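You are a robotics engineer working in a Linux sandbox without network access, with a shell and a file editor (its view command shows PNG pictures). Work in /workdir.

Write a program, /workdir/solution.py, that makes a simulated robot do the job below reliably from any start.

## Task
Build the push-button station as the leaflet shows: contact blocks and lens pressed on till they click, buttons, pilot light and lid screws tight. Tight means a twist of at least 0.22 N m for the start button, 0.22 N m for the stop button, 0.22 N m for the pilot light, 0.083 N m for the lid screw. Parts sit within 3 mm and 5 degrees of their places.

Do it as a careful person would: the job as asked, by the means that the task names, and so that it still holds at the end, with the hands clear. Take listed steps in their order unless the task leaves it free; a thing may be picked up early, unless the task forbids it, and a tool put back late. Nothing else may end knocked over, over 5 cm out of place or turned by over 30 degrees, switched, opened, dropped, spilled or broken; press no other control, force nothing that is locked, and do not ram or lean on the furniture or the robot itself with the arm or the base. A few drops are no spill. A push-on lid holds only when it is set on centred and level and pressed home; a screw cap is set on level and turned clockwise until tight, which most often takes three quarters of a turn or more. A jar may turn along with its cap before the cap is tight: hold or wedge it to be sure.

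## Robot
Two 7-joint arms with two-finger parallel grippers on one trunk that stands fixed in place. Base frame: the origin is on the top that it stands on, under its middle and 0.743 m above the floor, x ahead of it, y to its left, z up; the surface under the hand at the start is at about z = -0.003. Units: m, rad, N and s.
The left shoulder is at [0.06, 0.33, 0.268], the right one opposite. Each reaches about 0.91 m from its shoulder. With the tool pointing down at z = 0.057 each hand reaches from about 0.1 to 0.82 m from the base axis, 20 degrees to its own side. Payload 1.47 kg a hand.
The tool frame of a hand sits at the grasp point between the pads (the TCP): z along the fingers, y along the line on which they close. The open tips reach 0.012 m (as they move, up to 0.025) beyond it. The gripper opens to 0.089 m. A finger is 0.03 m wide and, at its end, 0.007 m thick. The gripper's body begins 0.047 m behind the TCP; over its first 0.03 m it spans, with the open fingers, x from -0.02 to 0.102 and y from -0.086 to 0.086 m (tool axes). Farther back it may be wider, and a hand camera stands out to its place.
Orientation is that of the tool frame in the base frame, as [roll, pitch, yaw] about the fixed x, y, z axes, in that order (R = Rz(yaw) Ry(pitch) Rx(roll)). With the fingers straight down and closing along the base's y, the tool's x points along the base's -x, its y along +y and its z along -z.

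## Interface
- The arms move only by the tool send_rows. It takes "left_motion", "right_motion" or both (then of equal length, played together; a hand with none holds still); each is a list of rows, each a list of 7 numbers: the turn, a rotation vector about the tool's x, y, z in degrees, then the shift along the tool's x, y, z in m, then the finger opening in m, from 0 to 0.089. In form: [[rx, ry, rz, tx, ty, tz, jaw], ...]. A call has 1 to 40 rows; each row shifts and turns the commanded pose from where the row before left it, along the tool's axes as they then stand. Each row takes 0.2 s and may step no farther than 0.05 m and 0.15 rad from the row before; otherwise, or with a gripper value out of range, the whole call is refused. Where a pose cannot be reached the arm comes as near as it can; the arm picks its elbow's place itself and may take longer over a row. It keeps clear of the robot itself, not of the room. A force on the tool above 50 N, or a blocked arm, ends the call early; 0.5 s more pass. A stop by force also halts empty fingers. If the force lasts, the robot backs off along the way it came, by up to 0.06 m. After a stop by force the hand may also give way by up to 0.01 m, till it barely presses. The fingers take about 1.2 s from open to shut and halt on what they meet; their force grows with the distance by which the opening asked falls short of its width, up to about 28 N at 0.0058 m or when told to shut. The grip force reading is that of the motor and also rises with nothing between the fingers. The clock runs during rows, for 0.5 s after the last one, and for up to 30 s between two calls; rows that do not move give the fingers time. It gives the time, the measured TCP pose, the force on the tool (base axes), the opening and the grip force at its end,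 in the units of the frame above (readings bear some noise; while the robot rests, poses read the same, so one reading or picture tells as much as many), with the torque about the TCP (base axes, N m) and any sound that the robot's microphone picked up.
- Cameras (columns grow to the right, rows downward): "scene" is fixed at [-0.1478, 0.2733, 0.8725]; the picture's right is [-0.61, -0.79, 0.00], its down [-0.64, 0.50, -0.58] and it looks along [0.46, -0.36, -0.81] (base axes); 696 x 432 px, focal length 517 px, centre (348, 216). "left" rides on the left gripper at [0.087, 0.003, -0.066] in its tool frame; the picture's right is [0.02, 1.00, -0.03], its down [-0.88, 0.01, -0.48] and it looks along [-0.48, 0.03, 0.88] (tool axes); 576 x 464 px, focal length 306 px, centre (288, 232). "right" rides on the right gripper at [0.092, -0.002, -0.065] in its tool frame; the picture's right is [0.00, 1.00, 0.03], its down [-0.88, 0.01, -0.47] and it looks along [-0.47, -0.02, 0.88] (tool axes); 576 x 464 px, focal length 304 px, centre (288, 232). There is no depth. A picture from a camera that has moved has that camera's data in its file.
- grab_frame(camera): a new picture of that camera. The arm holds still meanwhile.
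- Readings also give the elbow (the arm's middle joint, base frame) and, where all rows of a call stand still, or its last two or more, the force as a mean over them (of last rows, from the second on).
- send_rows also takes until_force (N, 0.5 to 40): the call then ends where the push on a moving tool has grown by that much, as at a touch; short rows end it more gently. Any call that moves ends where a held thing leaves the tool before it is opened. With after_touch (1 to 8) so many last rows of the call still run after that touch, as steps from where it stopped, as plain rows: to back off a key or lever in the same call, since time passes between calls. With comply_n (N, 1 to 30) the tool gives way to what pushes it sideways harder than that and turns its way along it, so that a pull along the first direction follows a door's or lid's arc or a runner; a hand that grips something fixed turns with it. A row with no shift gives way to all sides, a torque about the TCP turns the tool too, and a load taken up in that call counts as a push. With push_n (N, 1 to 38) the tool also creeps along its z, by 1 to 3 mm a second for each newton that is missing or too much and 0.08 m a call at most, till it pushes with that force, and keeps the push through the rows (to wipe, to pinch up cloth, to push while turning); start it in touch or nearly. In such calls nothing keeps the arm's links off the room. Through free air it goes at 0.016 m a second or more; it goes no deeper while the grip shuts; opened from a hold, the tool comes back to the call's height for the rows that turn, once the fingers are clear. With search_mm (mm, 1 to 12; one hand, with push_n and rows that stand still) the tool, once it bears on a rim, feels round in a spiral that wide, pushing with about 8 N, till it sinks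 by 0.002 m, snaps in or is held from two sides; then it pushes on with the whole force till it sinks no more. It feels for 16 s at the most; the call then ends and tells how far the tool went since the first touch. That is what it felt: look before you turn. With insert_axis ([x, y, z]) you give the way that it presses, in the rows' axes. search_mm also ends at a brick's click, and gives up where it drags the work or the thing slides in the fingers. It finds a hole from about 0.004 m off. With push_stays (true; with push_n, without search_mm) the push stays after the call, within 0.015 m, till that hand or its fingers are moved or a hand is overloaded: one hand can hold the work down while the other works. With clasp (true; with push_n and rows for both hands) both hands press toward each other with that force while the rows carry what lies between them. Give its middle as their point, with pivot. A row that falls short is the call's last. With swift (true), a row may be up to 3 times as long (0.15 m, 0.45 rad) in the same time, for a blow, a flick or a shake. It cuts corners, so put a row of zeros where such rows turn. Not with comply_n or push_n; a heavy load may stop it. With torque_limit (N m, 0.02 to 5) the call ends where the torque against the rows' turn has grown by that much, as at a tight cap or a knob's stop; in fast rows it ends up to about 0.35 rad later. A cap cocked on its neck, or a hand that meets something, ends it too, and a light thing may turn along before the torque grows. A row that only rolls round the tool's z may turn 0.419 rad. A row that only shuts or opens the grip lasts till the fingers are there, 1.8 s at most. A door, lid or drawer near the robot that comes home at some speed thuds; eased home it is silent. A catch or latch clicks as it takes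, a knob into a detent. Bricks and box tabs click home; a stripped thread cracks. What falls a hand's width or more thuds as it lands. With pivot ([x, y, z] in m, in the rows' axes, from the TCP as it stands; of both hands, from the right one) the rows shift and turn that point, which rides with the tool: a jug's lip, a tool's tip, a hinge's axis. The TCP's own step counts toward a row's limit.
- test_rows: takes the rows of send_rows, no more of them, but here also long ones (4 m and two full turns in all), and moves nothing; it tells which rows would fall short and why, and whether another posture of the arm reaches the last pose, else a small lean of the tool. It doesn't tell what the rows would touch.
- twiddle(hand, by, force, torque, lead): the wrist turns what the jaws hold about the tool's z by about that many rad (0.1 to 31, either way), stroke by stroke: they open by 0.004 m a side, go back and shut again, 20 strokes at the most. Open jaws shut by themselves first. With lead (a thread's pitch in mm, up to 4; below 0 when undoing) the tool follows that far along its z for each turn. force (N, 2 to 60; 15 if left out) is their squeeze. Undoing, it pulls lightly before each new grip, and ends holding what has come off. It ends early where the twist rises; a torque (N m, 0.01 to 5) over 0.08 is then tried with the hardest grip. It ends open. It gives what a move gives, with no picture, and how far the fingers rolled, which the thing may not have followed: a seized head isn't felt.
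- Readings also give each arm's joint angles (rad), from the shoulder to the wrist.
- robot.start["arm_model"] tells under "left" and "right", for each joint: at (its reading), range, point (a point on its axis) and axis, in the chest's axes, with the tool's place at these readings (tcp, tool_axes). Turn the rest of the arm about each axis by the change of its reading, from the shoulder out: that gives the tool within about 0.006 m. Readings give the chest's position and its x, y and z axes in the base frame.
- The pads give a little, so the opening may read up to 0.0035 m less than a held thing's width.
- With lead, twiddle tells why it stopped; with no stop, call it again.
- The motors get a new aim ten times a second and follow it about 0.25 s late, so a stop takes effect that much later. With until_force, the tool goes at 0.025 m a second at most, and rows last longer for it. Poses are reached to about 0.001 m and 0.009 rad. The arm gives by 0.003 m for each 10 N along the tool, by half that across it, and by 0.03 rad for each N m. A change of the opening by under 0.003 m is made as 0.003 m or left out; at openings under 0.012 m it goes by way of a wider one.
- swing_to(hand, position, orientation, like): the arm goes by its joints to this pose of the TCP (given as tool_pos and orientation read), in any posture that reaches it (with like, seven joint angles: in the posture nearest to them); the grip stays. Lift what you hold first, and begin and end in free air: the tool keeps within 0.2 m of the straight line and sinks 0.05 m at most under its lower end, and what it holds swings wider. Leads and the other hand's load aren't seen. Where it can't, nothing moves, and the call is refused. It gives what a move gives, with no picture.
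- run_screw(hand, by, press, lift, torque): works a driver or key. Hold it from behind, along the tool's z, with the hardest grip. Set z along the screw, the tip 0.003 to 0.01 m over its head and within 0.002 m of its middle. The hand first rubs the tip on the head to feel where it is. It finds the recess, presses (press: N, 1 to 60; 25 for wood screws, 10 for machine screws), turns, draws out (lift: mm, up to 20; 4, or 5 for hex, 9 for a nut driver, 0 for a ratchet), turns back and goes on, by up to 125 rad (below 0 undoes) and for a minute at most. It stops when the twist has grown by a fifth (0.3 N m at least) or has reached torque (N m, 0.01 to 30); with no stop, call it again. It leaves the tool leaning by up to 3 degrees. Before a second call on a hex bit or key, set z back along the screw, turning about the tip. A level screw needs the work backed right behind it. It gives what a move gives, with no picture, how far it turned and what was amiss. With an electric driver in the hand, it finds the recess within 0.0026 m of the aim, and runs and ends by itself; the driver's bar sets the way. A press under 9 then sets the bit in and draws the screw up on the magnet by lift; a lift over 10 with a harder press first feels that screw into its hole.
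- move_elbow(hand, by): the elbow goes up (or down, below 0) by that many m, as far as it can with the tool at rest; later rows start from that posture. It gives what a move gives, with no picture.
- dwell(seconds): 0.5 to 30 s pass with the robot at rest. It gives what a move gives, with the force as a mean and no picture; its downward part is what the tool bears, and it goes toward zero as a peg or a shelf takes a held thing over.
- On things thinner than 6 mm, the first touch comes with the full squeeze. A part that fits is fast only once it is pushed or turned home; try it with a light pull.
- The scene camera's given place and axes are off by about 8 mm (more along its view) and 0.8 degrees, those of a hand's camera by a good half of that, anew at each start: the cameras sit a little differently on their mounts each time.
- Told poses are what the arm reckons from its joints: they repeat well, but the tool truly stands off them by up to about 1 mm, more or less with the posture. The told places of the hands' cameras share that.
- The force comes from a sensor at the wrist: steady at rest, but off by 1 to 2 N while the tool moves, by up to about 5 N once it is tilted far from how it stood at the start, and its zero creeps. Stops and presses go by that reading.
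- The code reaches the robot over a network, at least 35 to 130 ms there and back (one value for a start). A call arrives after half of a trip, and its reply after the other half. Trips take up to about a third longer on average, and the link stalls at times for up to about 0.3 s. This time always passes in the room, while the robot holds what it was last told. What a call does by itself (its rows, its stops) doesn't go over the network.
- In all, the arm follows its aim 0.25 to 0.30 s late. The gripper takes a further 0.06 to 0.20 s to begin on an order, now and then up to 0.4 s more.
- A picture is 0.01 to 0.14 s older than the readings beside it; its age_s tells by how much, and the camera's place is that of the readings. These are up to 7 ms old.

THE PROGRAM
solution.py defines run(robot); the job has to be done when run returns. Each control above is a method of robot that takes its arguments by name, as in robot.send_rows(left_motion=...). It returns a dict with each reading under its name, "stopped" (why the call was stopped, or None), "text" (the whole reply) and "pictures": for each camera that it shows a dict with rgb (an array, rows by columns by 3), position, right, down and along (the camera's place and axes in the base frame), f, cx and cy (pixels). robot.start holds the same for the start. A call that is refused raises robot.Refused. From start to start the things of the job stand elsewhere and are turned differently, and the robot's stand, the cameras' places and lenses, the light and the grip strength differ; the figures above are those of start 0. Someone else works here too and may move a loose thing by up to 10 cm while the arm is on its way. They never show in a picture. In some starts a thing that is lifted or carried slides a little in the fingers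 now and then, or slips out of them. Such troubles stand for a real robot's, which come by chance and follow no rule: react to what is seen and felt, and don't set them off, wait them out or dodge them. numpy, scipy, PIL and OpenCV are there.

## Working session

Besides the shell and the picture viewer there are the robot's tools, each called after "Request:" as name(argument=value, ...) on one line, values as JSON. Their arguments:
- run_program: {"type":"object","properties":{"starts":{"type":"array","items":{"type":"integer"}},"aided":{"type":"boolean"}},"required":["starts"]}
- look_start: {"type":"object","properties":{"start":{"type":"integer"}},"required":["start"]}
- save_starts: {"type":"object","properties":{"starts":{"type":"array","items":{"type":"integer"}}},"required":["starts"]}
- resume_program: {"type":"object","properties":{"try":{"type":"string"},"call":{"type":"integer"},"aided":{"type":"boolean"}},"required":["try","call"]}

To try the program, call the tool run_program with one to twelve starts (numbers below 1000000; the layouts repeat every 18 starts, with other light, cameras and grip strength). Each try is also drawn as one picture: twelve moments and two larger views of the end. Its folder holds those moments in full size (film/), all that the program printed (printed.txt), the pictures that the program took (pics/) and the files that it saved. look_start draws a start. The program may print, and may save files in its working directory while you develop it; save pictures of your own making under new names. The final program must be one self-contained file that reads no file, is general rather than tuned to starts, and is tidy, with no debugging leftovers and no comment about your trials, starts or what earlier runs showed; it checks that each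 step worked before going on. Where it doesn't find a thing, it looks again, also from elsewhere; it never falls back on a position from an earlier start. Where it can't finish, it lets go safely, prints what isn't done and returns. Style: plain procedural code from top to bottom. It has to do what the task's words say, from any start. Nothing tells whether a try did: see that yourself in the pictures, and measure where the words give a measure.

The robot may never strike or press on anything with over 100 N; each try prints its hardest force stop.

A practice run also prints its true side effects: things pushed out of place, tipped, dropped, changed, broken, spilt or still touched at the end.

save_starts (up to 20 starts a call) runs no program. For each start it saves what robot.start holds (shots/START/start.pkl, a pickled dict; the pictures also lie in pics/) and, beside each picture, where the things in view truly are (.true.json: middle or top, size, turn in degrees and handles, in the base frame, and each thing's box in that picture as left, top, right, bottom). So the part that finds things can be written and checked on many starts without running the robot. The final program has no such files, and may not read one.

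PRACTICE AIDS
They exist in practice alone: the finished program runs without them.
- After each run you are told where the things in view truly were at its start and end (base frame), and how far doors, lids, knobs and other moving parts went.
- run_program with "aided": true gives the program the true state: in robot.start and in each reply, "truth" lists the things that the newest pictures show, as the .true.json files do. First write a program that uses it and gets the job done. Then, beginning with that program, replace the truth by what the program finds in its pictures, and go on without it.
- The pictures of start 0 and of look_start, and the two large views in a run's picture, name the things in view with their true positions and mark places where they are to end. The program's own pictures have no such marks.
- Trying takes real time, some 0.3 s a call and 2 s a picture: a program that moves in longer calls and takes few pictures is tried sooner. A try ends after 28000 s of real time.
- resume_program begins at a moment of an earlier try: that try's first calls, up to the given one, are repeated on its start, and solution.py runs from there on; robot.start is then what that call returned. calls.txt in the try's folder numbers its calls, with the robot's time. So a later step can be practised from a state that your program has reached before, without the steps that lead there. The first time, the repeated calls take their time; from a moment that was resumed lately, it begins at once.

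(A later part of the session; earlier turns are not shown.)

View /workdir/v/m0.png

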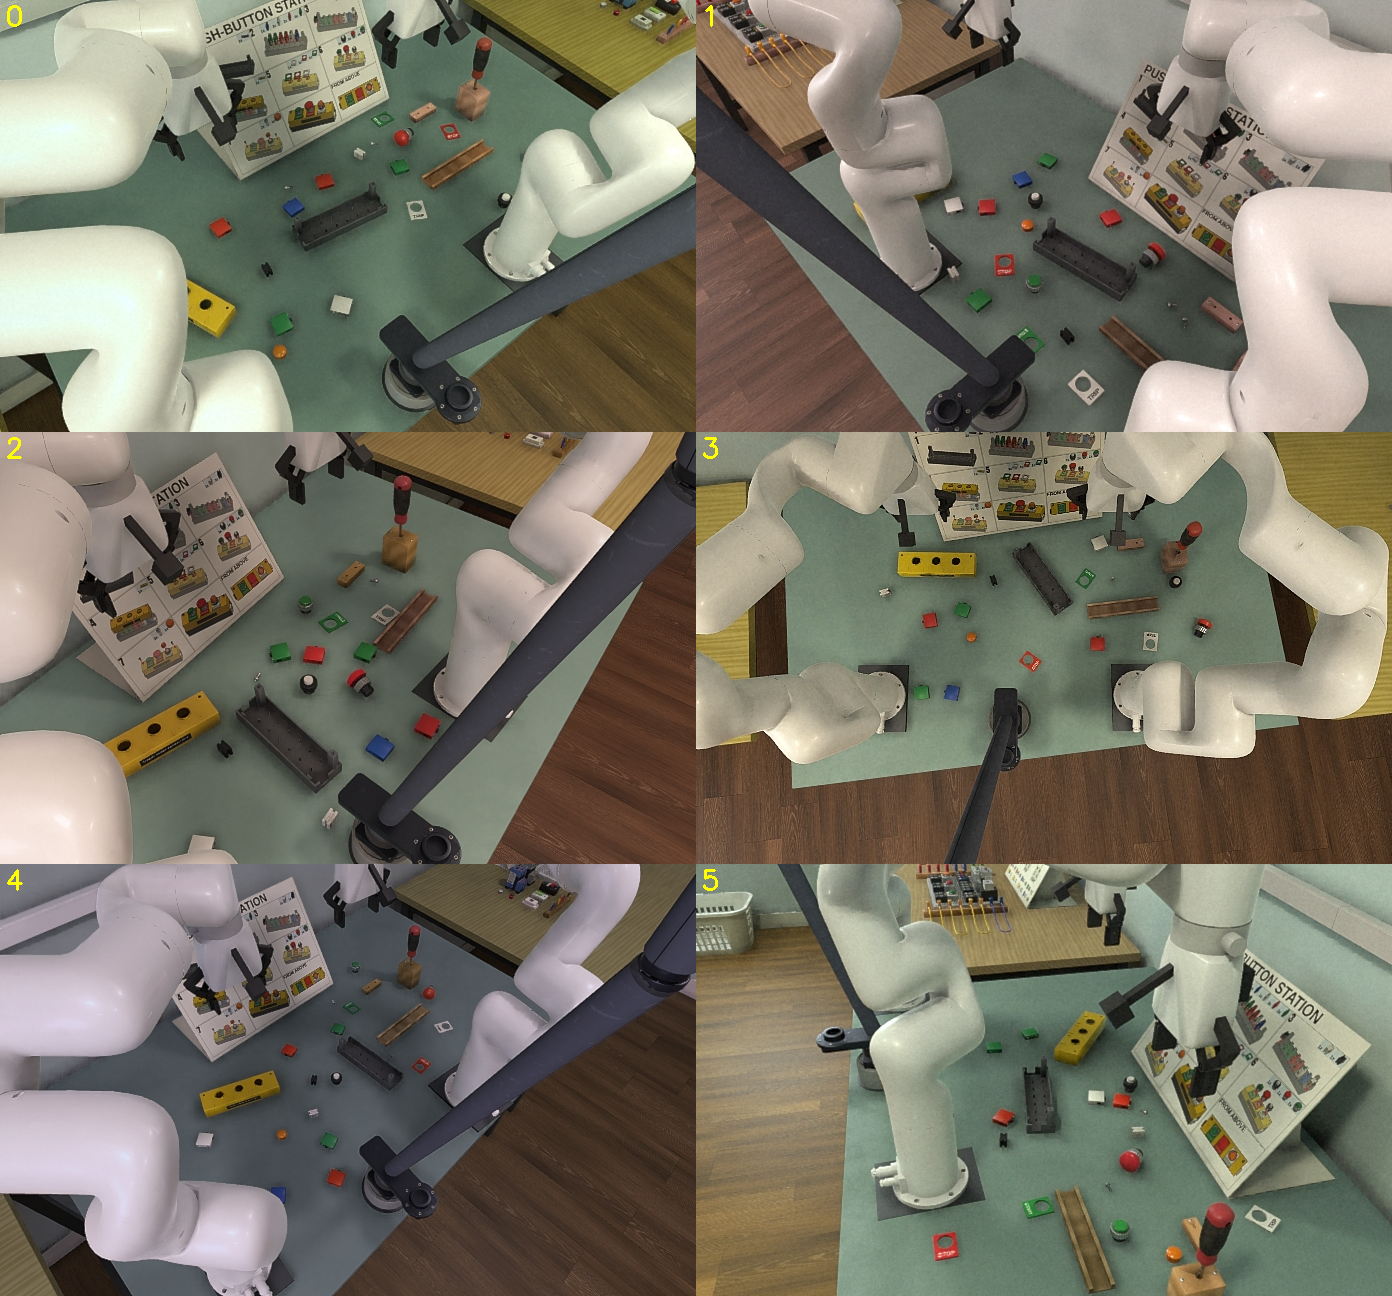

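View /workdir/v/m1.png

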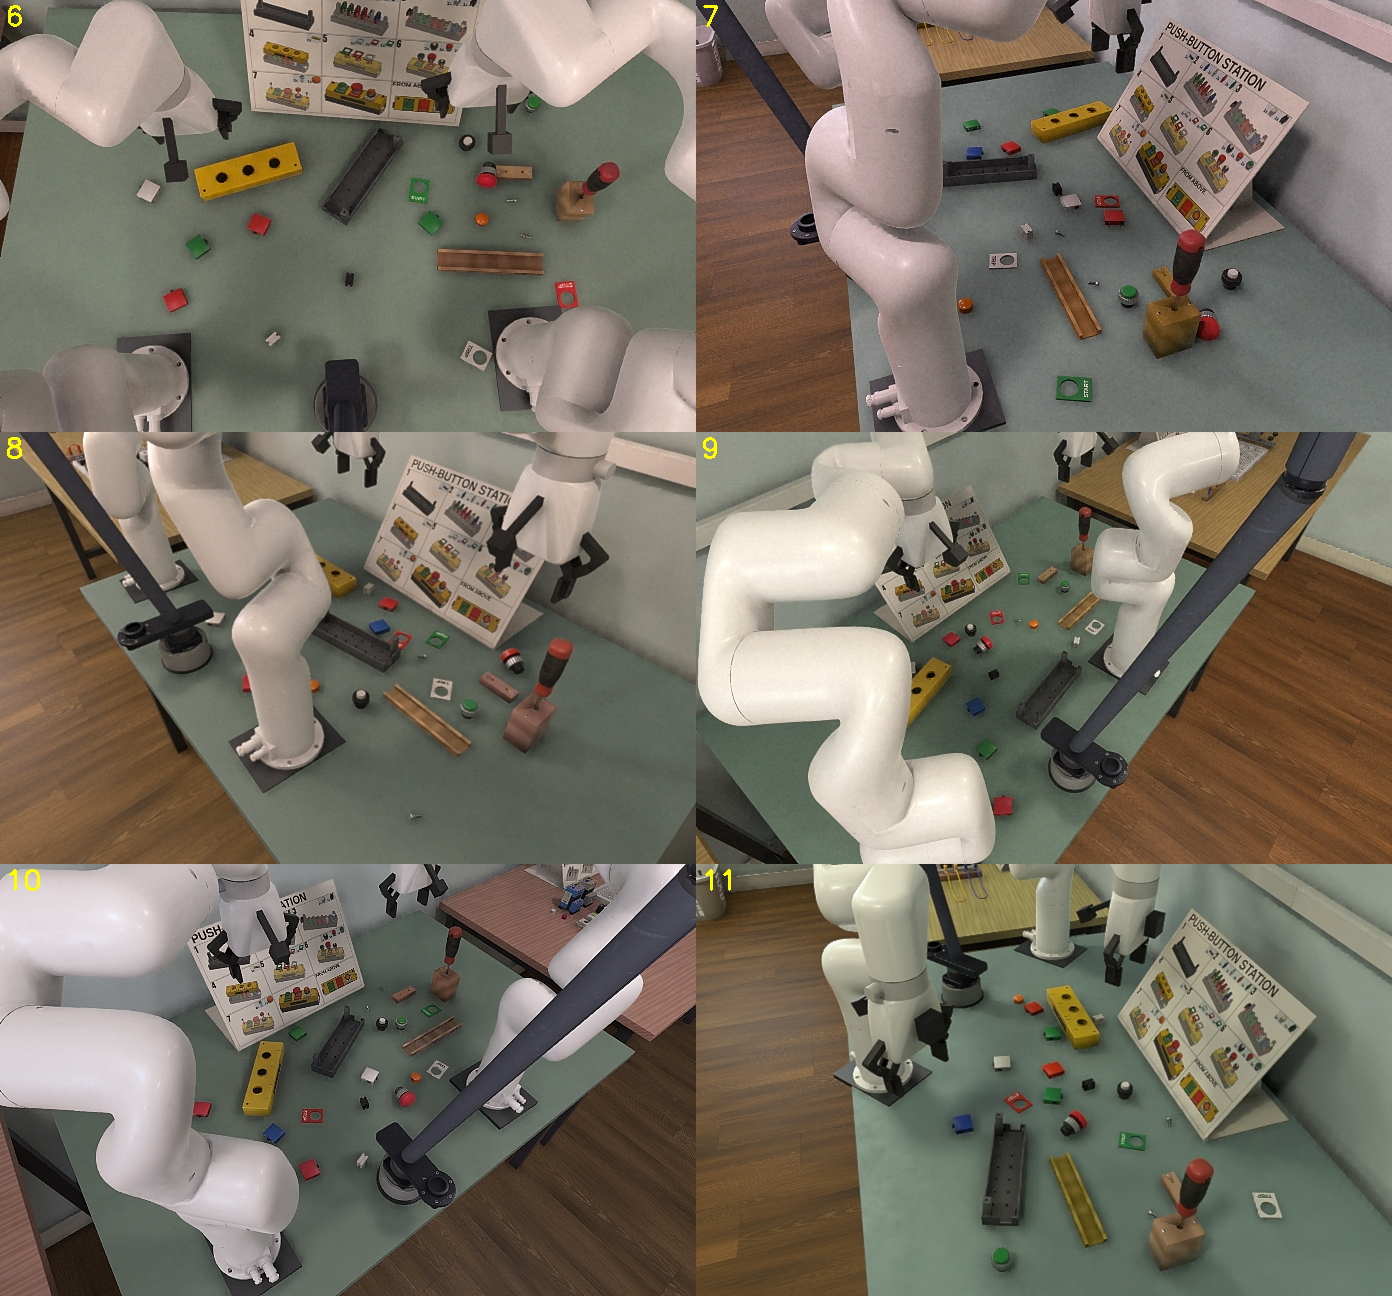

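View /workdir/v/m2.png

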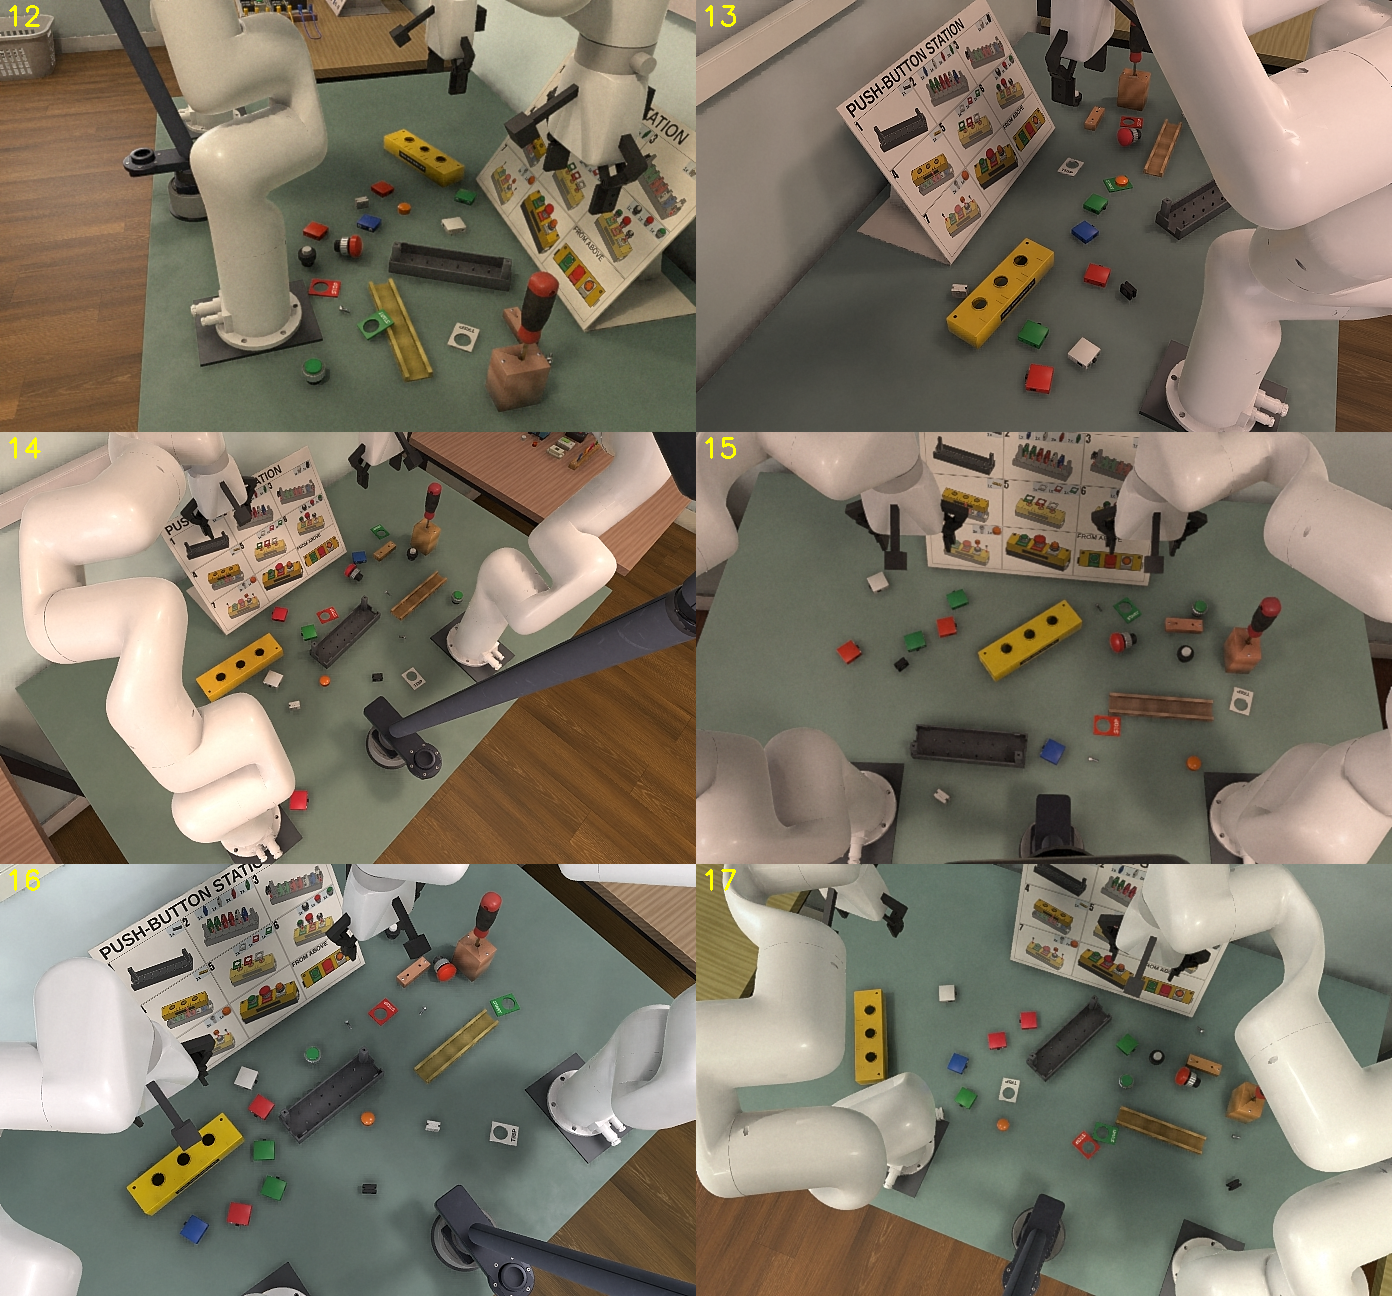

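```bash
mkdir -p /workdir/dev; cd /workdir/dev; cat > lib0.py <<'EOF'
import numpy as np, cv2, time, pickle
from scipy.spatial.transform import Rotation as Rot
S = {}
def note(r):
    S['last'] = r
    return r
def pose(h):
    r = S['last']
    return np.array(r[h+'_tool_pos'], float), Rot.from_euler('xyz', r[h+'_orientation']).as_matrix()
def down(yaw_deg, pitch=0):
    a = np.radians(yaw_deg)
    R = Rot.from_euler('z', a).as_matrix() @ np.diag([-1., 1., -1.])
    return R @ Rot.from_euler('y', np.radians(pitch)).as_matrix()
def rows_between(p0, R0, p1, R1, jaw, step=0.045, turn=0.14):
    rv = Rot.from_matrix(R0.T @ R1).as_rotvec()
    n = max(1, int(np.ceil(max(np.linalg.norm(p1-p0)/step, np.linalg.norm(rv)/turn))))
    rows = []
    R = R0
    for i in range(n):
        rows.append([*np.degrees(rv/n), *(R.T @ (p1-p0)/n), jaw])
        R = R @ Rot.from_rotvec(rv/n).as_matrix()
    return [[float(v) for v in r] for r in rows]
def go(h, p, R, jaw=None, step=0.045, **kw):
    robot = S['robot']
    p0, R0 = pose(h)
    if jaw is None: jaw = S.get(h+'jaw', 0.088)
    S[h+'jaw'] = jaw
    rows = rows_between(p0, R0, np.array(p, float), R, jaw, step)
    for i in range(0, len(rows), 40):
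        r = note(robot.send_rows(**{h+'_motion': rows[i:i+40]}, **kw))
    p2, R2 = pose(h)
    print('go', h, np.round(p,4), 'err', np.round((p2-p)*1000,1), round(np.degrees(Rot.from_matrix(R.T@R2).magnitude()),2), r['stopped'], 't', r['clock'], 'F', r[h+'_force'], 'w', r[h+'_width'], r[h+'_joint angles'])
    return r
def snap(cam, name):
    r = S['robot'].grab_frame(camera=cam)
    pic = r['pictures'][cam]
    cv2.imwrite(name+'.png', pic['rgb'][:, :, ::-1])
    pickle.dump((pic, {k:v for k,v in S['last'].items() if k!='pictures'}), open(name+'.pkl','wb'))
    return pic
def cam_pose(h, cam_pos, look, right):
    """tool pose that puts the hand camera there"""
    pic = S['robot'].start['pictures'][h]
    r = S['robot'].start
    p0 = np.array(r[h+'_tool_pos']); R0 = Rot.from_euler('xyz', r[h+'_orientation']).as_matrix()
    C = R0.T @ np.array([pic['right'], pic['down'], pic['along']]).T
    c = R0.T @ (np.array(pic['position'])-p0)
    z = np.array(look,float); z/=np.linalg.norm(z)
    x = np.array(right,float); x-=z*(x@z); x/=np.linalg.norm(x)
    W = np.array([x, np.cross(z,x), z]).T
    R = Rot.from_matrix(W @ C.T).as_matrix()
    return np.array(cam_pos)-R@c, R
def begin(robot):
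    S['robot']=robot; note(robot.start)
EOF
cat > t1.py <<'EOF'
def run(robot):
    begin(robot)
    h='right'
    r = go(h, [0.37,-0.22,0.30], down(0))
    print(r['text']); print(r.keys(), r['pictures'].keys())
    n = np.array([0.7,0,-0.7])
    p,R = cam_pose(h,[0.40,-0.22,0.30],n,[0,1,0]); go(h,p,R); snap(h,'a0')
    p,R = cam_pose(h,[0.36,-0.22,0.26],[0.85,0,-0.5],[0,1,0]); go(h,p,R); snap(h,'a1')
    snap('scene','s1')
    r = robot.grab_frame(camera='right'); print(r['text']); print(r.keys())
    print(robot.test_rows(right_motion=[[0,0,0,0,0,0.1,0.08],[0,0,0,0,0,0.9,0.08]]))
    print([a for a in dir(robot) if not a.startswith('__')])
EOF
cat lib0.py t1.py > ../solution.py
```

```text
(no output)
```

Request:
run_program(starts=[0], aided=true)

```text
start 0: the program ran to its end; ended at 4 s after 8 calls; force stops 0; side effects: none; picture: runs/003_start0/film.png
truly, at the start (base frame, m): button box base middle [0.339, -0.104, 0.024], turned -98.0 degrees; cable grommet middle [0.334, 0.081, 0.006], turned -97.0 degrees; blanking grommet middle [0.457, -0.252, 0.006], turned -76.0 degrees; button box lid middle [0.373, 0.236, 0.015], turned -158.0 degrees; green legend plate middle [0.515, -0.371, -0.001], turned 177.0 degrees; red legend plate middle [0.384, -0.471, -0.001], turned -113.0 degrees; white legend plate middle [0.262, -0.249, -0.001], turned -119.0 degrees; green contact block middle [0.375, -0.3, 0.003], turned 163.0 degrees; green contact block middle [0.223, 0.121, 0.003], turned 79.0 degrees; red contact block middle [0.477, 0.1, 0.003], turned 89.0 degrees; red contact block middle [0.445, -0.141, 0.003], turned 160.0 degrees; white contact block middle [0.186, 0.012, 0.003], turned 127.0 degrees; blue contact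 block middle [0.429, -0.046, 0.003], turned -178.0 degrees; start button middle [0.209, -0.556, 0.013], turned -30.0 degrees; stop button middle [0.431, -0.365, 0.014], turned -80.0 degrees; pilot light middle [0.159, -0.406, 0.013], turned 155.0 degrees
truly, at the end (base frame, m): button box base middle [0.339, -0.104, 0.024], turned -98.0 degrees; cable grommet middle [0.334, 0.081, 0.006], turned -97.0 degrees; blanking grommet middle [0.457, -0.252, 0.006], turned -76.0 degrees; button box lid middle [0.373, 0.236, 0.015], turned -158.0 degrees; green legend plate middle [0.515, -0.371, -0.001], turned 177.0 degrees; red legend plate middle [0.384, -0.471, -0.001], turned -113.0 degrees; white legend plate middle [0.262, -0.249, -0.001], turned -119.0 degrees; green contact block middle [0.375, -0.3, 0.003], turned 163.0 degrees; green contact block middle [0.223, 0.121, 0.003], turned 79.0 degrees; red contact block middle [0.477, 0.1, 0.003], turned 89.0 degrees; red contact block middle [0.445, -0.141, 0.003], turned 160.0 degrees; white contact block middle [0.186, 0.012, 0.003], turned 127.0 degrees; blue contact block middle [0.429, -0.046, 0.003], turned -178.0 degrees; stop button middle [0.431, -0.365, 0.014], turned -80.0 degrees; pilot light middle [0.159, -0.406, 0.013], turned 155.0 degrees; amber lens middle [0.181, 0.155, 0.004], turned 25.0 degrees
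he last pose from here)', 'truth': [{'name': 'button box base', 'centre': [0.339, -0.104, 0.024], 'size': [0.195, 0.057, 0.054], 'yaw': -98.0, 'tilt': 0, 'foot_top_z': [-0.003, 0.051]}, {'name': 'cable grommet', 'centre': [0.334, 0.081, 0.006], 'size': [0.014, 0.023, 0.017], 'yaw': -97.0, 'tilt': 0, 'foot_top_z': [-0.003, 0.015]}, {'name': 'blanking grommet', 'centre': [0.457, -0.252, 0.006], 'size': [0.014, 0.023, 0.017], 'yaw': -76.0, 'tilt': 0, 'foot_top_z': [-0.003, 0.015]}, {'name': 'button box lid', 'centre': [0.373, 0.236, 0.015], 'size': [0.195, 0.057, 0.036], 'yaw': -158.0, 'tilt': 0, 'foot_top_z': [-0.003, 0.033]}, {'name': 'green legend plate', 'centre': [0.515, -0.371, -0.001], 'size': [0.035, 0.047, 0.004], 'yaw': 177.0, 'tilt': 0, 'foot_top_z': [-0.003, 0.001]}, {'name': 'red legend plate', 'centre': [0.384, -0.471, -0.001], 'size': [0.035, 0.047, 0.004], 'yaw': -113.0, 'tilt': 0, 'foot_top_z': [-0.003, 0.001]}, {'name': 'white legend plate', 'centre': [0.262, -0.249, -0.001], 'size': [0.035, 0.047, 0.004], 'yaw': -119.0, 'tilt': 0, 'foot_top_z': [-0.003, 0.001]}, {'name': 'green contact block', 'centre': [0.375, -0.3, 0.003], 'size': [0.011, 0.035, 0.036], 'yaw': 163.0, 'tilt': 90, 'foot_top_z': [-0.003, 0.009]}, {'name': 'green contact block', 'centre': [0.223, 0.121, 0.003], 'size': [0.011, 0.035, 0.036], 'yaw': 79.0, 'tilt': 90, 'foot_top_z': [-0.003, 0.009]}, {'name': 'red contact block', 'centre': [0.477, 0.1, 0.003], 'size': [0.011, 0.035, 0.036], 'yaw': 89.0, 'tilt': 90, 'foot_top_z': [-0.003, 0.009]}, {'name': 'red contact block', 'centre': [0.445, -0.141, 0.003], 'size': [0.011, 0.035, 0.036], 'yaw': 160.0, 'tilt': 90, 'foot_top_z': [-0.003, 0.009]}, {'name': 'white contact block', 'centre': [0.186, 0.012, 0.003], 'size': [0.011, 0.035, 0.036], 'yaw':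 127.0, 'tilt': 90, 'foot_top_z': [-0.003, 0.009]}, {'name': 'blue contact block', 'centre': [0.429, -0.046, 0.003], 'size': [0.011, 0.035, 0.036], 'yaw': -178.0, 'tilt': 90, 'foot_top_z': [-0.003, 0.009]}, {'name': 'stop button', 'centre': [0.431, -0.365, 0.014], 'size': [0.037, 0.037, 0.047], 'yaw': -80.0, 'tilt': 80, 'foot_top_z': [-0.009, 0.037]}, {'name': 'pilot light', 'centre': [0.159, -0.406, 0.013], 'size': [0.03, 0.03, 0.032], 'yaw': 155.0, 'tilt': 0, 'foot_top_z': [-0.003, 0.03]}, {'name': 'amber lens', 'centre': [0.181, 0.155, 0.004], 'size': [0.023, 0.023, 0.014], 'yaw': 25.0, 'tilt': 0, 'foot_top_z': [-0.003, 0.012]}], 'pictures': {}}
['Refused', '_answer', '_n', 'start']
```

```bash
cd /workdir/runs/003_start0; ls -R; cut -c1-700 printed.txt; cat calls.txt; python3 -c "
import cv2
for n in ['a0','a1']:
    im=cv2.imread(n+'.png'); cv2.imwrite('/workdir/v/'+n+'.png',cv2.resize(cv2.rotate(im,cv2.ROTATE_180),None,fx=2.5,fy=2.5,interpolation=cv2.INTER_CUBIC))"
```

```text
.:
a0.pkl
a0.png
a1.pkl
a1.png
calls.txt
film
film.png
pics
printed.txt
s1.pkl
s1.png
solution.py

./film:
00_0s.png
01_0s.png
02_0s.png
03_3s.png
04_3s.png
05_3s.png
06_3s.png
07_3s.png
08_3s.png
09_4s.png
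10_4s.png
11_4s.png

./pics:
000_left.json
000_left.png
000_right.json
000_right.png
000_scene.json
000_scene.png
003_right.json
003_right.png
005_right.json
005_right.png
006_scene.json
006_scene.png
007_right.json
007_right.png
go right [ 0.37 -0.22  0.3 ] err [0.  0.4 0. ] 0.35 None t 1.0 F [0.4, -0.1, -0.1] w 0.0888 [1.134, -0.646, -0.595, 2.295, -0.351, 1.419, -2.443]
clock: 1.0
left_tool_pos: [0.4548, 0.0847, 0.2759]
left_orientation: [3.142, -0.002, 3.14]
left_force: [-0.1, 0.1, 0.2]
left_wrist_torque: [-0.01, -0.01, 0.0]
left_width: 0.0888
left_grasp_force: 0.1
left_joint angles: [0.429, -0.042, 0.124, 1.95, 0.005, 1.236, -2.592]
left_elbow: [0.0929, 0.308, 0.5629]
right_tool_pos: [0.37, -0.2196, 0.3]
right_orientation: [-3.136, -0.002, 3.14]
right_force: [0.4, -0.1, -0.1]
right_wrist_torque: [0.02, 0.05, 0.01]
right_width: 0.0888
right_grasp_force: 0.1
right_joint angles: [1.134, -0.646, -0.595, 2.295, -0.351, 1.419, -2.443]
right_elbow: [0.0271, -0.471, 0.5281]
right joints allow a turn about the tool's z of: [6.283, -1.571]
chest position: [-0.0, -0.0, 0.2681]
chest axes: [[1.0, 0.0, 0.0], [0.0, 1.0, 0.0], [0.0, 0.0, 1.0]]
dict_keys(['stopped', 'text', 'clock', 'left_tool_pos', 'left_orientation', 'left_force', 'left_wrist_torque', 'left_width', 'left_grasp_force', 'left_joint angles', 'left_elbow', 'right_tool_pos', 'right_orientation', 'right_force', 'right_wrist_torque', 'right_width', 'right_grasp_force', 'right_joint angles', 'right_elbow', "right joints allow a turn about the tool's z of", 'chest position', 'chest axes', 'truth', 'pictures']) dict_keys([])
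go right [ 0.507  -0.2165  0.2652] err [-0.6 -0.   0.2] 0.33 None t 2.4 F [0.0, -0.3, 0.0] w 0.0888 [1.19, -0.4, -0.834, 2.281, -0.48, 0.887, -2.532]
go right [ 0.4723 -0.2165  0.2531] err [0.4 1.1 0.5] 0.2 None t 3.4 F [0.5, 0.1, 0.0] w 0.0888 [0.956, -0.585, -0.616, 2.588, -0.848, 0.649, -2.224]
taken
dict_keys(['stopped', 'text', 'taken', 'truth', 'pictures'])
{'stopped': None, 'text': 'right hand would fall short: row 2 (row 2: the arm is stretched; short by 0.402 m and 0.0 rad; no clear posture reaches the last pose from here)', 'right hand would fall short': 'row 2 (row 2: the arm is stretched; short by 0.402 m and 0.0 rad; no clear posture reaches the last pose from here)', 'truth': [{'name': 'button box base', 'centre': [0.339, -0.104, 0.024], 'size': [0.195, 0.057, 0.054], 'yaw': -98.0, 'tilt': 0, 'foot_top_z': [-0.003, 0.051]}, {'name': 'cable grommet', 'centre': [0.334, 0.081, 0.006], 'size': [0.014, 0.023, 0.017], 'yaw': -97.0, 'tilt': 0, 'foot_top_z': [-0.003, 0.015]}, {'name': 'blanking grommet', 'centre': [0.457, -0.252, 0.006], 'size'
['Refused', '_answer', '_n', 'start']
1 1.0 s send_rows
2 2.4 s send_rows
3 2.4 s grab_frame
4 3.4 s send_rows
5 3.4 s grab_frame
6 3.5 s grab_frame
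7 3.5 s grab_frame
8 3.6 s test_rows
```

View /workdir/v/a0.png

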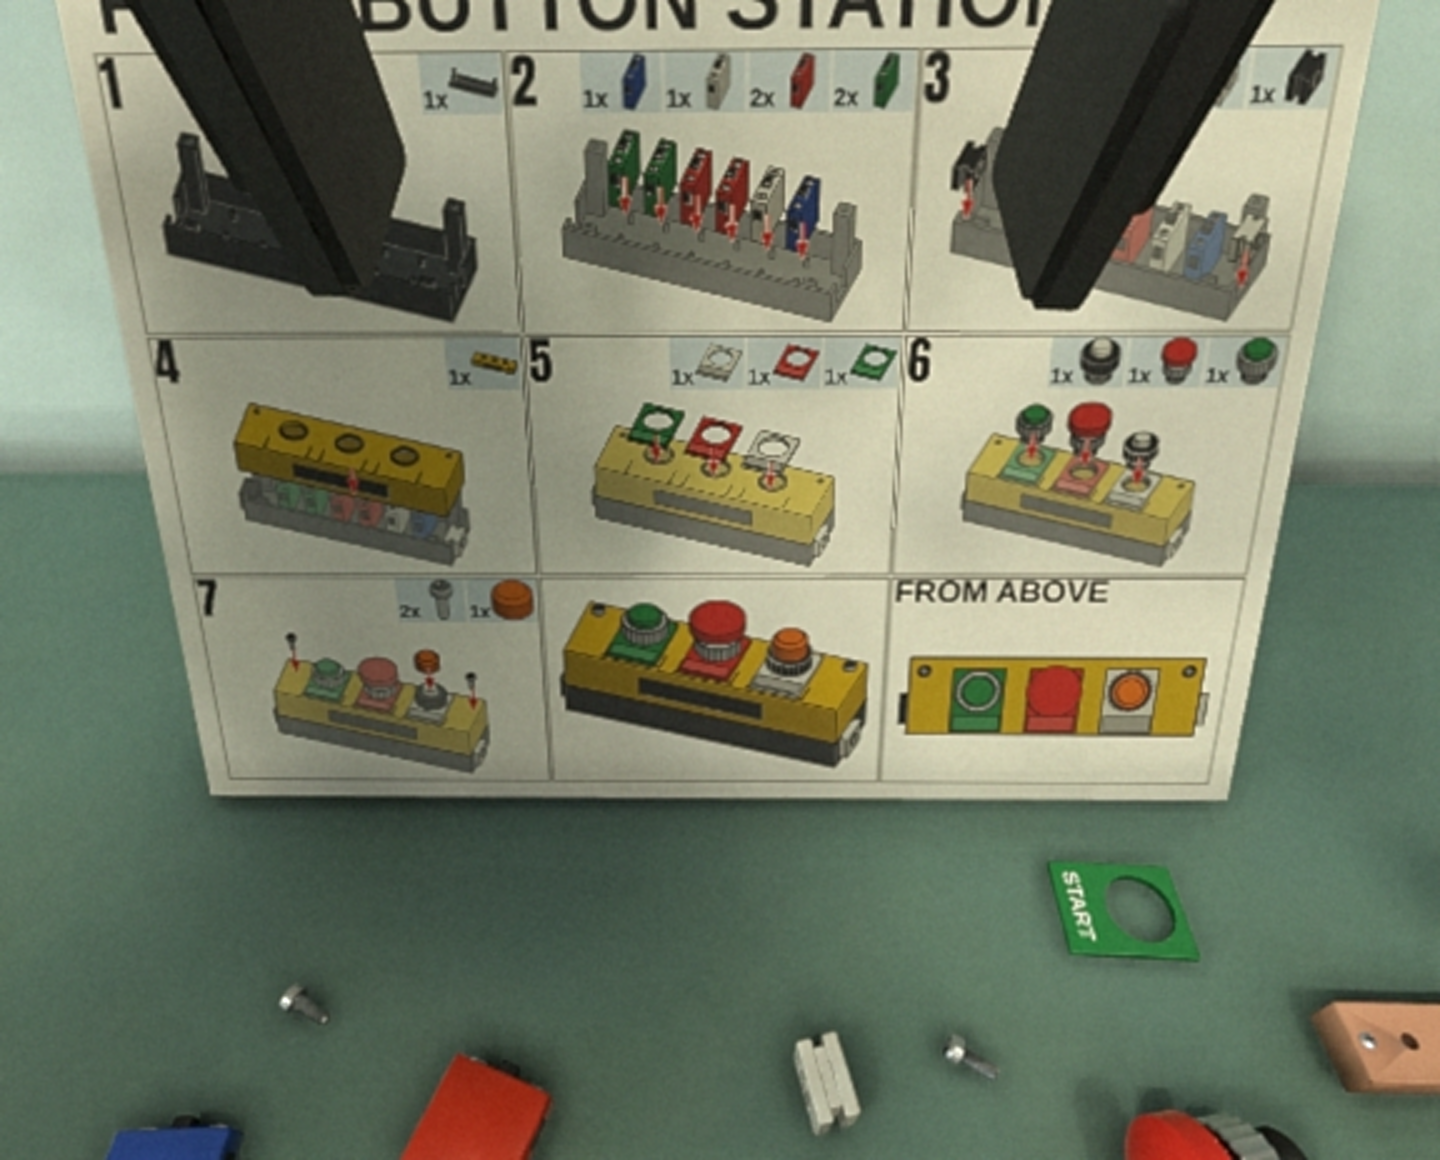

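View /workdir/runs/003_start0/film.png

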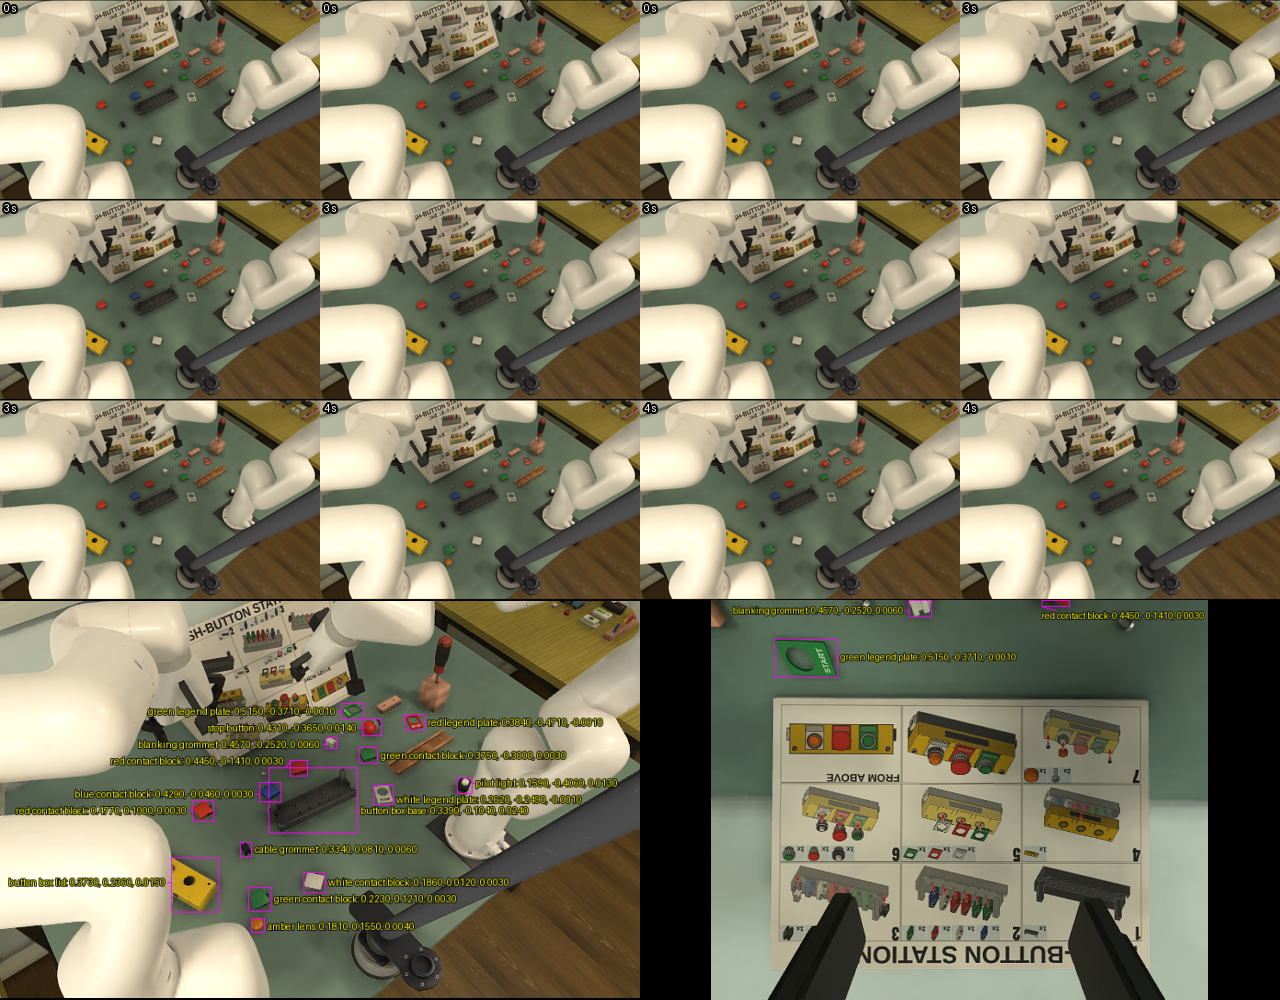

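```bash
cd /workdir/dev; cat > t2.py <<'EOF'
def look(h, target, az, el, dist, name):
    a,e=np.radians(az),np.radians(el)
    d=np.array([np.cos(a)*np.cos(e),np.sin(a)*np.cos(e),-np.sin(e)])
    p,R=cam_pose(h,np.array(target)-dist*d,d,[-np.sin(a),np.cos(a),0])
    go(h,p,R); snap(h,name)
def run(robot):
    begin(robot)
    go('left',[0.35,0.35,0.3],down(0))
    h='right'
    go(h, [0.37,-0.22,0.30], down(0))
    # leaflet panels
    for i,(y,z) in enumerate([(-0.21,0.19),(-0.30,0.19),(-0.12,0.14),(-0.21,0.14),(-0.30,0.14),(-0.21,0.07),(-0.30,0.07)]):
        look(h,[0.565+0.62*z,y,z-0.025],0,35,0.165,'L%d'%i)
    go(h, [0.40,-0.2,0.2], down(0))
    c=np.array([0.339,-0.104,0.0])
    look(h,c,0,62,0.20,'b0')
    look(h,c,0,90,0.20,'b1')
    look(h,c+[0.008,0.06,0],0,75,0.16,'b2')
    look(h,c-[0.008,0.06,0],0,75,0.16,'b3')
    look(h,c+[0.008,0.06,0.01],80,55,0.16,'b4')
    look(h,c-[0.008,0.06,-0.01],80,55,0.16,'b5')
    look(h,c+[0,0,0.01],0,40,0.18,'b6')
    go(h, [0.40,-0.2,0.2], down(0))
    k=np.array([0.375,-0.3,0.003])
    for i,az in enumerate([-17,73,163]):
        look(h,k,az,45,0.125,'k%d'%i)
    look(h,k,73,60,0.2,'k3')
    look(h,k,0,60,0.2,'k4')
    look(h,k,-80,45,0.125,'k5')
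EOF
cat lib0.py t2.py > ../solution.py
```

```text
(no output)
```

Request:
run_program(starts=[0])

```text
start 0: the program ran to its end; ended at 42 s after 44 calls; force stops 0; side effects: none; picture: runs/004_start0/film.png
truly, at the start (base frame, m): button box base middle [0.339, -0.104, 0.024], turned -98.0 degrees; cable grommet middle [0.334, 0.081, 0.006], turned -97.0 degrees; blanking grommet middle [0.457, -0.252, 0.006], turned -76.0 degrees; button box lid middle [0.373, 0.236, 0.015], turned -158.0 degrees; green legend plate middle [0.515, -0.371, -0.001], turned 177.0 degrees; red legend plate middle [0.384, -0.471, -0.001], turned -113.0 degrees; white legend plate middle [0.262, -0.249, -0.001], turned -119.0 degrees; green contact block middle [0.375, -0.3, 0.003], turned 163.0 degrees; green contact block middle [0.223, 0.121, 0.003], turned 79.0 degrees; red contact block middle [0.477, 0.1, 0.003], turned 89.0 degrees; red contact block middle [0.445, -0.141, 0.003], turned 160.0 degrees; white contact block middle [0.186, 0.012, 0.003], turned 127.0 degrees; blue contact block middle [0.429, -0.046, 0.003], turned -178.0 degrees; start button middle [0.209, -0.556, 0.013], turned -30.0 degrees; stop button middle [0.431, -0.365, 0.014], turned -80.0 degrees; pilot light middle [0.159, -0.406, 0.013], turned 155.0 degrees
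truly, at the end (base frame, m): button box base middle [0.339, -0.104, 0.024], turned -98.0 degrees; cable grommet middle [0.334, 0.081, 0.006], turned -97.0 degrees; blanking grommet middle [0.457, -0.252, 0.006], turned -76.0 degrees; button box lid middle [0.373, 0.236, 0.015], turned -158.0 degrees; green legend plate middle [0.515, -0.371, -0.001], turned 177.0 degrees; red legend plate middle [0.384, -0.471, -0.001], turned -113.0 degrees; white legend plate middle [0.262, -0.249, -0.001], turned -119.0 degrees; green contact block middle [0.375, -0.3, 0.003], turned 163.0 degrees; green contact block middle [0.223, 0.121, 0.003], turned 79.0 degrees; red contact block middle [0.477, 0.1, 0.003], turned 89.0 degrees; red contact block middle [0.445, -0.141, 0.003], turned 160.0 degrees; white contact block middle [0.186, 0.012, 0.003], turned 127.0 degrees; blue contact block middle [0.429, -0.046, 0.003], turned -178.0 degrees; start button middle [0.209, -0.556, 0.013], turned -30.0 degrees; stop button middle [0.431, -0.365, 0.014], turned -80.0 degrees; pilot light middle [0.159, -0.406, 0.013], turned 155.0 degrees
2] w 0.0888 [0.082, 0.176, 0.115, 2.337, -0.508, 0.18, -2.473]
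go right [ 0.5847 -0.2965  0.1239] err [-0.1  0.9 -1.1] 0.66 None t 12.8 F [0.2, 0.3, 0.0] w 0.0888 [-0.243, 0.145, 0.286, 2.417, -0.15, 0.115, -2.972]
go right [ 0.4 -0.2  0.2] err [-0.4  1.2 -0.5] 0.35 None t 14.6 F [0.4, -0.1, 0.0] w 0.0888 [-0.058, -0.349, 0.401, 2.449, 0.152, 1.025, -2.902]
go right [ 0.3372 -0.1005  0.112 ] err [ 0.9  0.1 -0. ] 0.23 None t 16.1 F [0.1, -0.2, 0.1] w 0.0888 [0.086, -0.223, 0.606, 2.611, 0.23, 0.71, -2.632]
go right [ 0.39   -0.1005  0.0997] err [ 0.3 -0.4 -0.2] 0.34 None t 17.6 F [0.2, -0.2, 0.0] w 0.0888 [0.002, 0.311, 0.504, 2.077, 0.112, 1.204, -2.681]
go right [ 0.3808 -0.0405  0.0709] err [ 0.1 -0.5  0.6] 0.23 None t 18.6 F [0.1, -0.2, -0.1] w 0.0888 [0.133, 0.271, 0.545, 2.224, 0.031, 0.848, -2.485]
go right [ 0.3648 -0.1605  0.0709] err [ 0.3  1.  -0.4] 0.25 None t 20.6 F [0.3, -0.3, -0.1] w 0.0888 [-0.044, 0.026, 0.489, 2.498, 0.155, 0.819, -2.805]
go right [ 0.3448 -0.0359  0.0882] err [-0.1 -1.8 -0.2] 0.19 None t 26.1 F [0.3, -0.6, -0.5] w 0.0888 [-0.791, 1.164, 1.639, 2.421, -1.244, 1.187, -2.939]
go right [ 0.3288 -0.1559  0.0882] err [-1.1  0.2  0.7] 0.59 None t 27.4 F [-0.1, -0.1, -0.3] w 0.0888 [-1.196, 1.812, 1.798, 2.681, -1.461, 1.751, -3.063]
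go right [ 0.3107 -0.1005  0.1003] err [ 1.1  1.  -0.5] 0.26 None t 30.4 F [0.3, 0.1, 0.2] w 0.0888 [-0.881, 1.552, 1.847, 2.784, -1.681, 1.747, -1.281]
go right [ 0.4 -0.2  0.2] err [-0.4 -0.2  0. ] 0.18 None t 32.0 F [0.2, -0.3, -0.1] w 0.0888 [-1.035, 1.583, 2.103, 2.325, -1.201, 1.958, -1.78]
go right [ 0.3938 -0.3021  0.0566] err [-1.  -0.5  0.2] 0.37 None t 33.3 F [0.2, 0.0, 0.1] w 0.0888 [-1.712, 1.691, 1.648, 2.836, -1.826, 1.635, -1.751]
go right [ 0.3771 -0.2812  0.0566] err [ 6.1 -6.9 -1. ] 25.77 None t 35.8 F [0.3, 0.1, -0.2] w 0.0888 [-1.871, 1.703, 1.578, 2.78, -1.607, 1.4, -3.063]
go right [ 0.3562 -0.2979  0.0566] err [26.5 10.2 -0.6] 115.74 None t 36.6 F [0.1, -0.3, -0.2] w 0.0888 [-1.871, 1.684, 1.58, 2.786, -1.604, 1.384, -3.06]
go right [ 0.37   -0.3044  0.1149] err [ 13.7  15.9 -56.7] 29.37 None t 37.4 F [0.0, 0.0, 0.0] w 0.0888 [-1.859, 1.735, 1.593, 2.777, -1.611, 1.445, -3.056]
go right [ 0.3693 -0.2965  0.1149] err [0.5 0.4 0.4] 0.28 None t 39.5 F [0.4, -0.5, 0.1] w 0.0888 [-1.632, 1.539, 1.897, 2.66, -1.283, 1.651, -2.096]
go right [ 0.3817 -0.3177  0.0566] err [-0.3 -0.8 -0.8] 0.29 None t 42.3 F [0.3, -0.2, 0.1] w 0.0888 [-1.487, 1.278, 1.703, 2.676, -1.501, 1.602, -0.548]
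```

```bash
cd /workdir; cat > dev/mont.py <<'EOF'
import sys,cv2,numpy as np
# usage: mont.py out cols scale crop(x0,y0,x1,y1|-) rot files...
out,cols,scale,crop,rot=sys.argv[1],int(sys.argv[2]),float(sys.argv[3]),sys.argv[4],sys.argv[5]
ims=[]
for f in sys.argv[6:]:
    im=cv2.imread(f)
    if crop!='-':
        x0,y0,x1,y1=map(int,crop.split(',')); im=im[y0:y1,x0:x1]
    if 'r' in rot: im=cv2.rotate(im,cv2.ROTATE_180)
    if 'g' in rot: im=(255*(im/255.)**0.6).astype(np.uint8)
    im=cv2.resize(im,None,fx=scale,fy=scale,interpolation=cv2.INTER_CUBIC if scale>1 else cv2.INTER_AREA)
    cv2.putText(im,f.split('/')[-1][:-4],(3,14),0,0.5,(0,255,255),1); ims.append(im)
H=max(i.shape[0] for i in ims);W=max(i.shape[1] for i in ims)
ims=[cv2.copyMakeBorder(i,0,H-i.shape[0],0,W-i.shape[1],0) for i in ims]
while len(ims)%cols: ims.append(np.zeros_like(ims[0]))
cv2.imwrite('/workdir/v/'+out+'.png',np.vstack([np.hstack(ims[i:i+cols]) for i in range(0,len(ims),cols)]))
EOF
cd runs/004_start0; python3 ../../dev/mont.py a 2 2.6 150,150,426,340 r L0.png L1.png L2.png L3.png L4.png L6.png; python3 ../../dev/mont.py b 2 1.4 40,70,540,370 rg b0.png b1.png b2.png b3.png b4.png b6.png
```

```text
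(no output)
```

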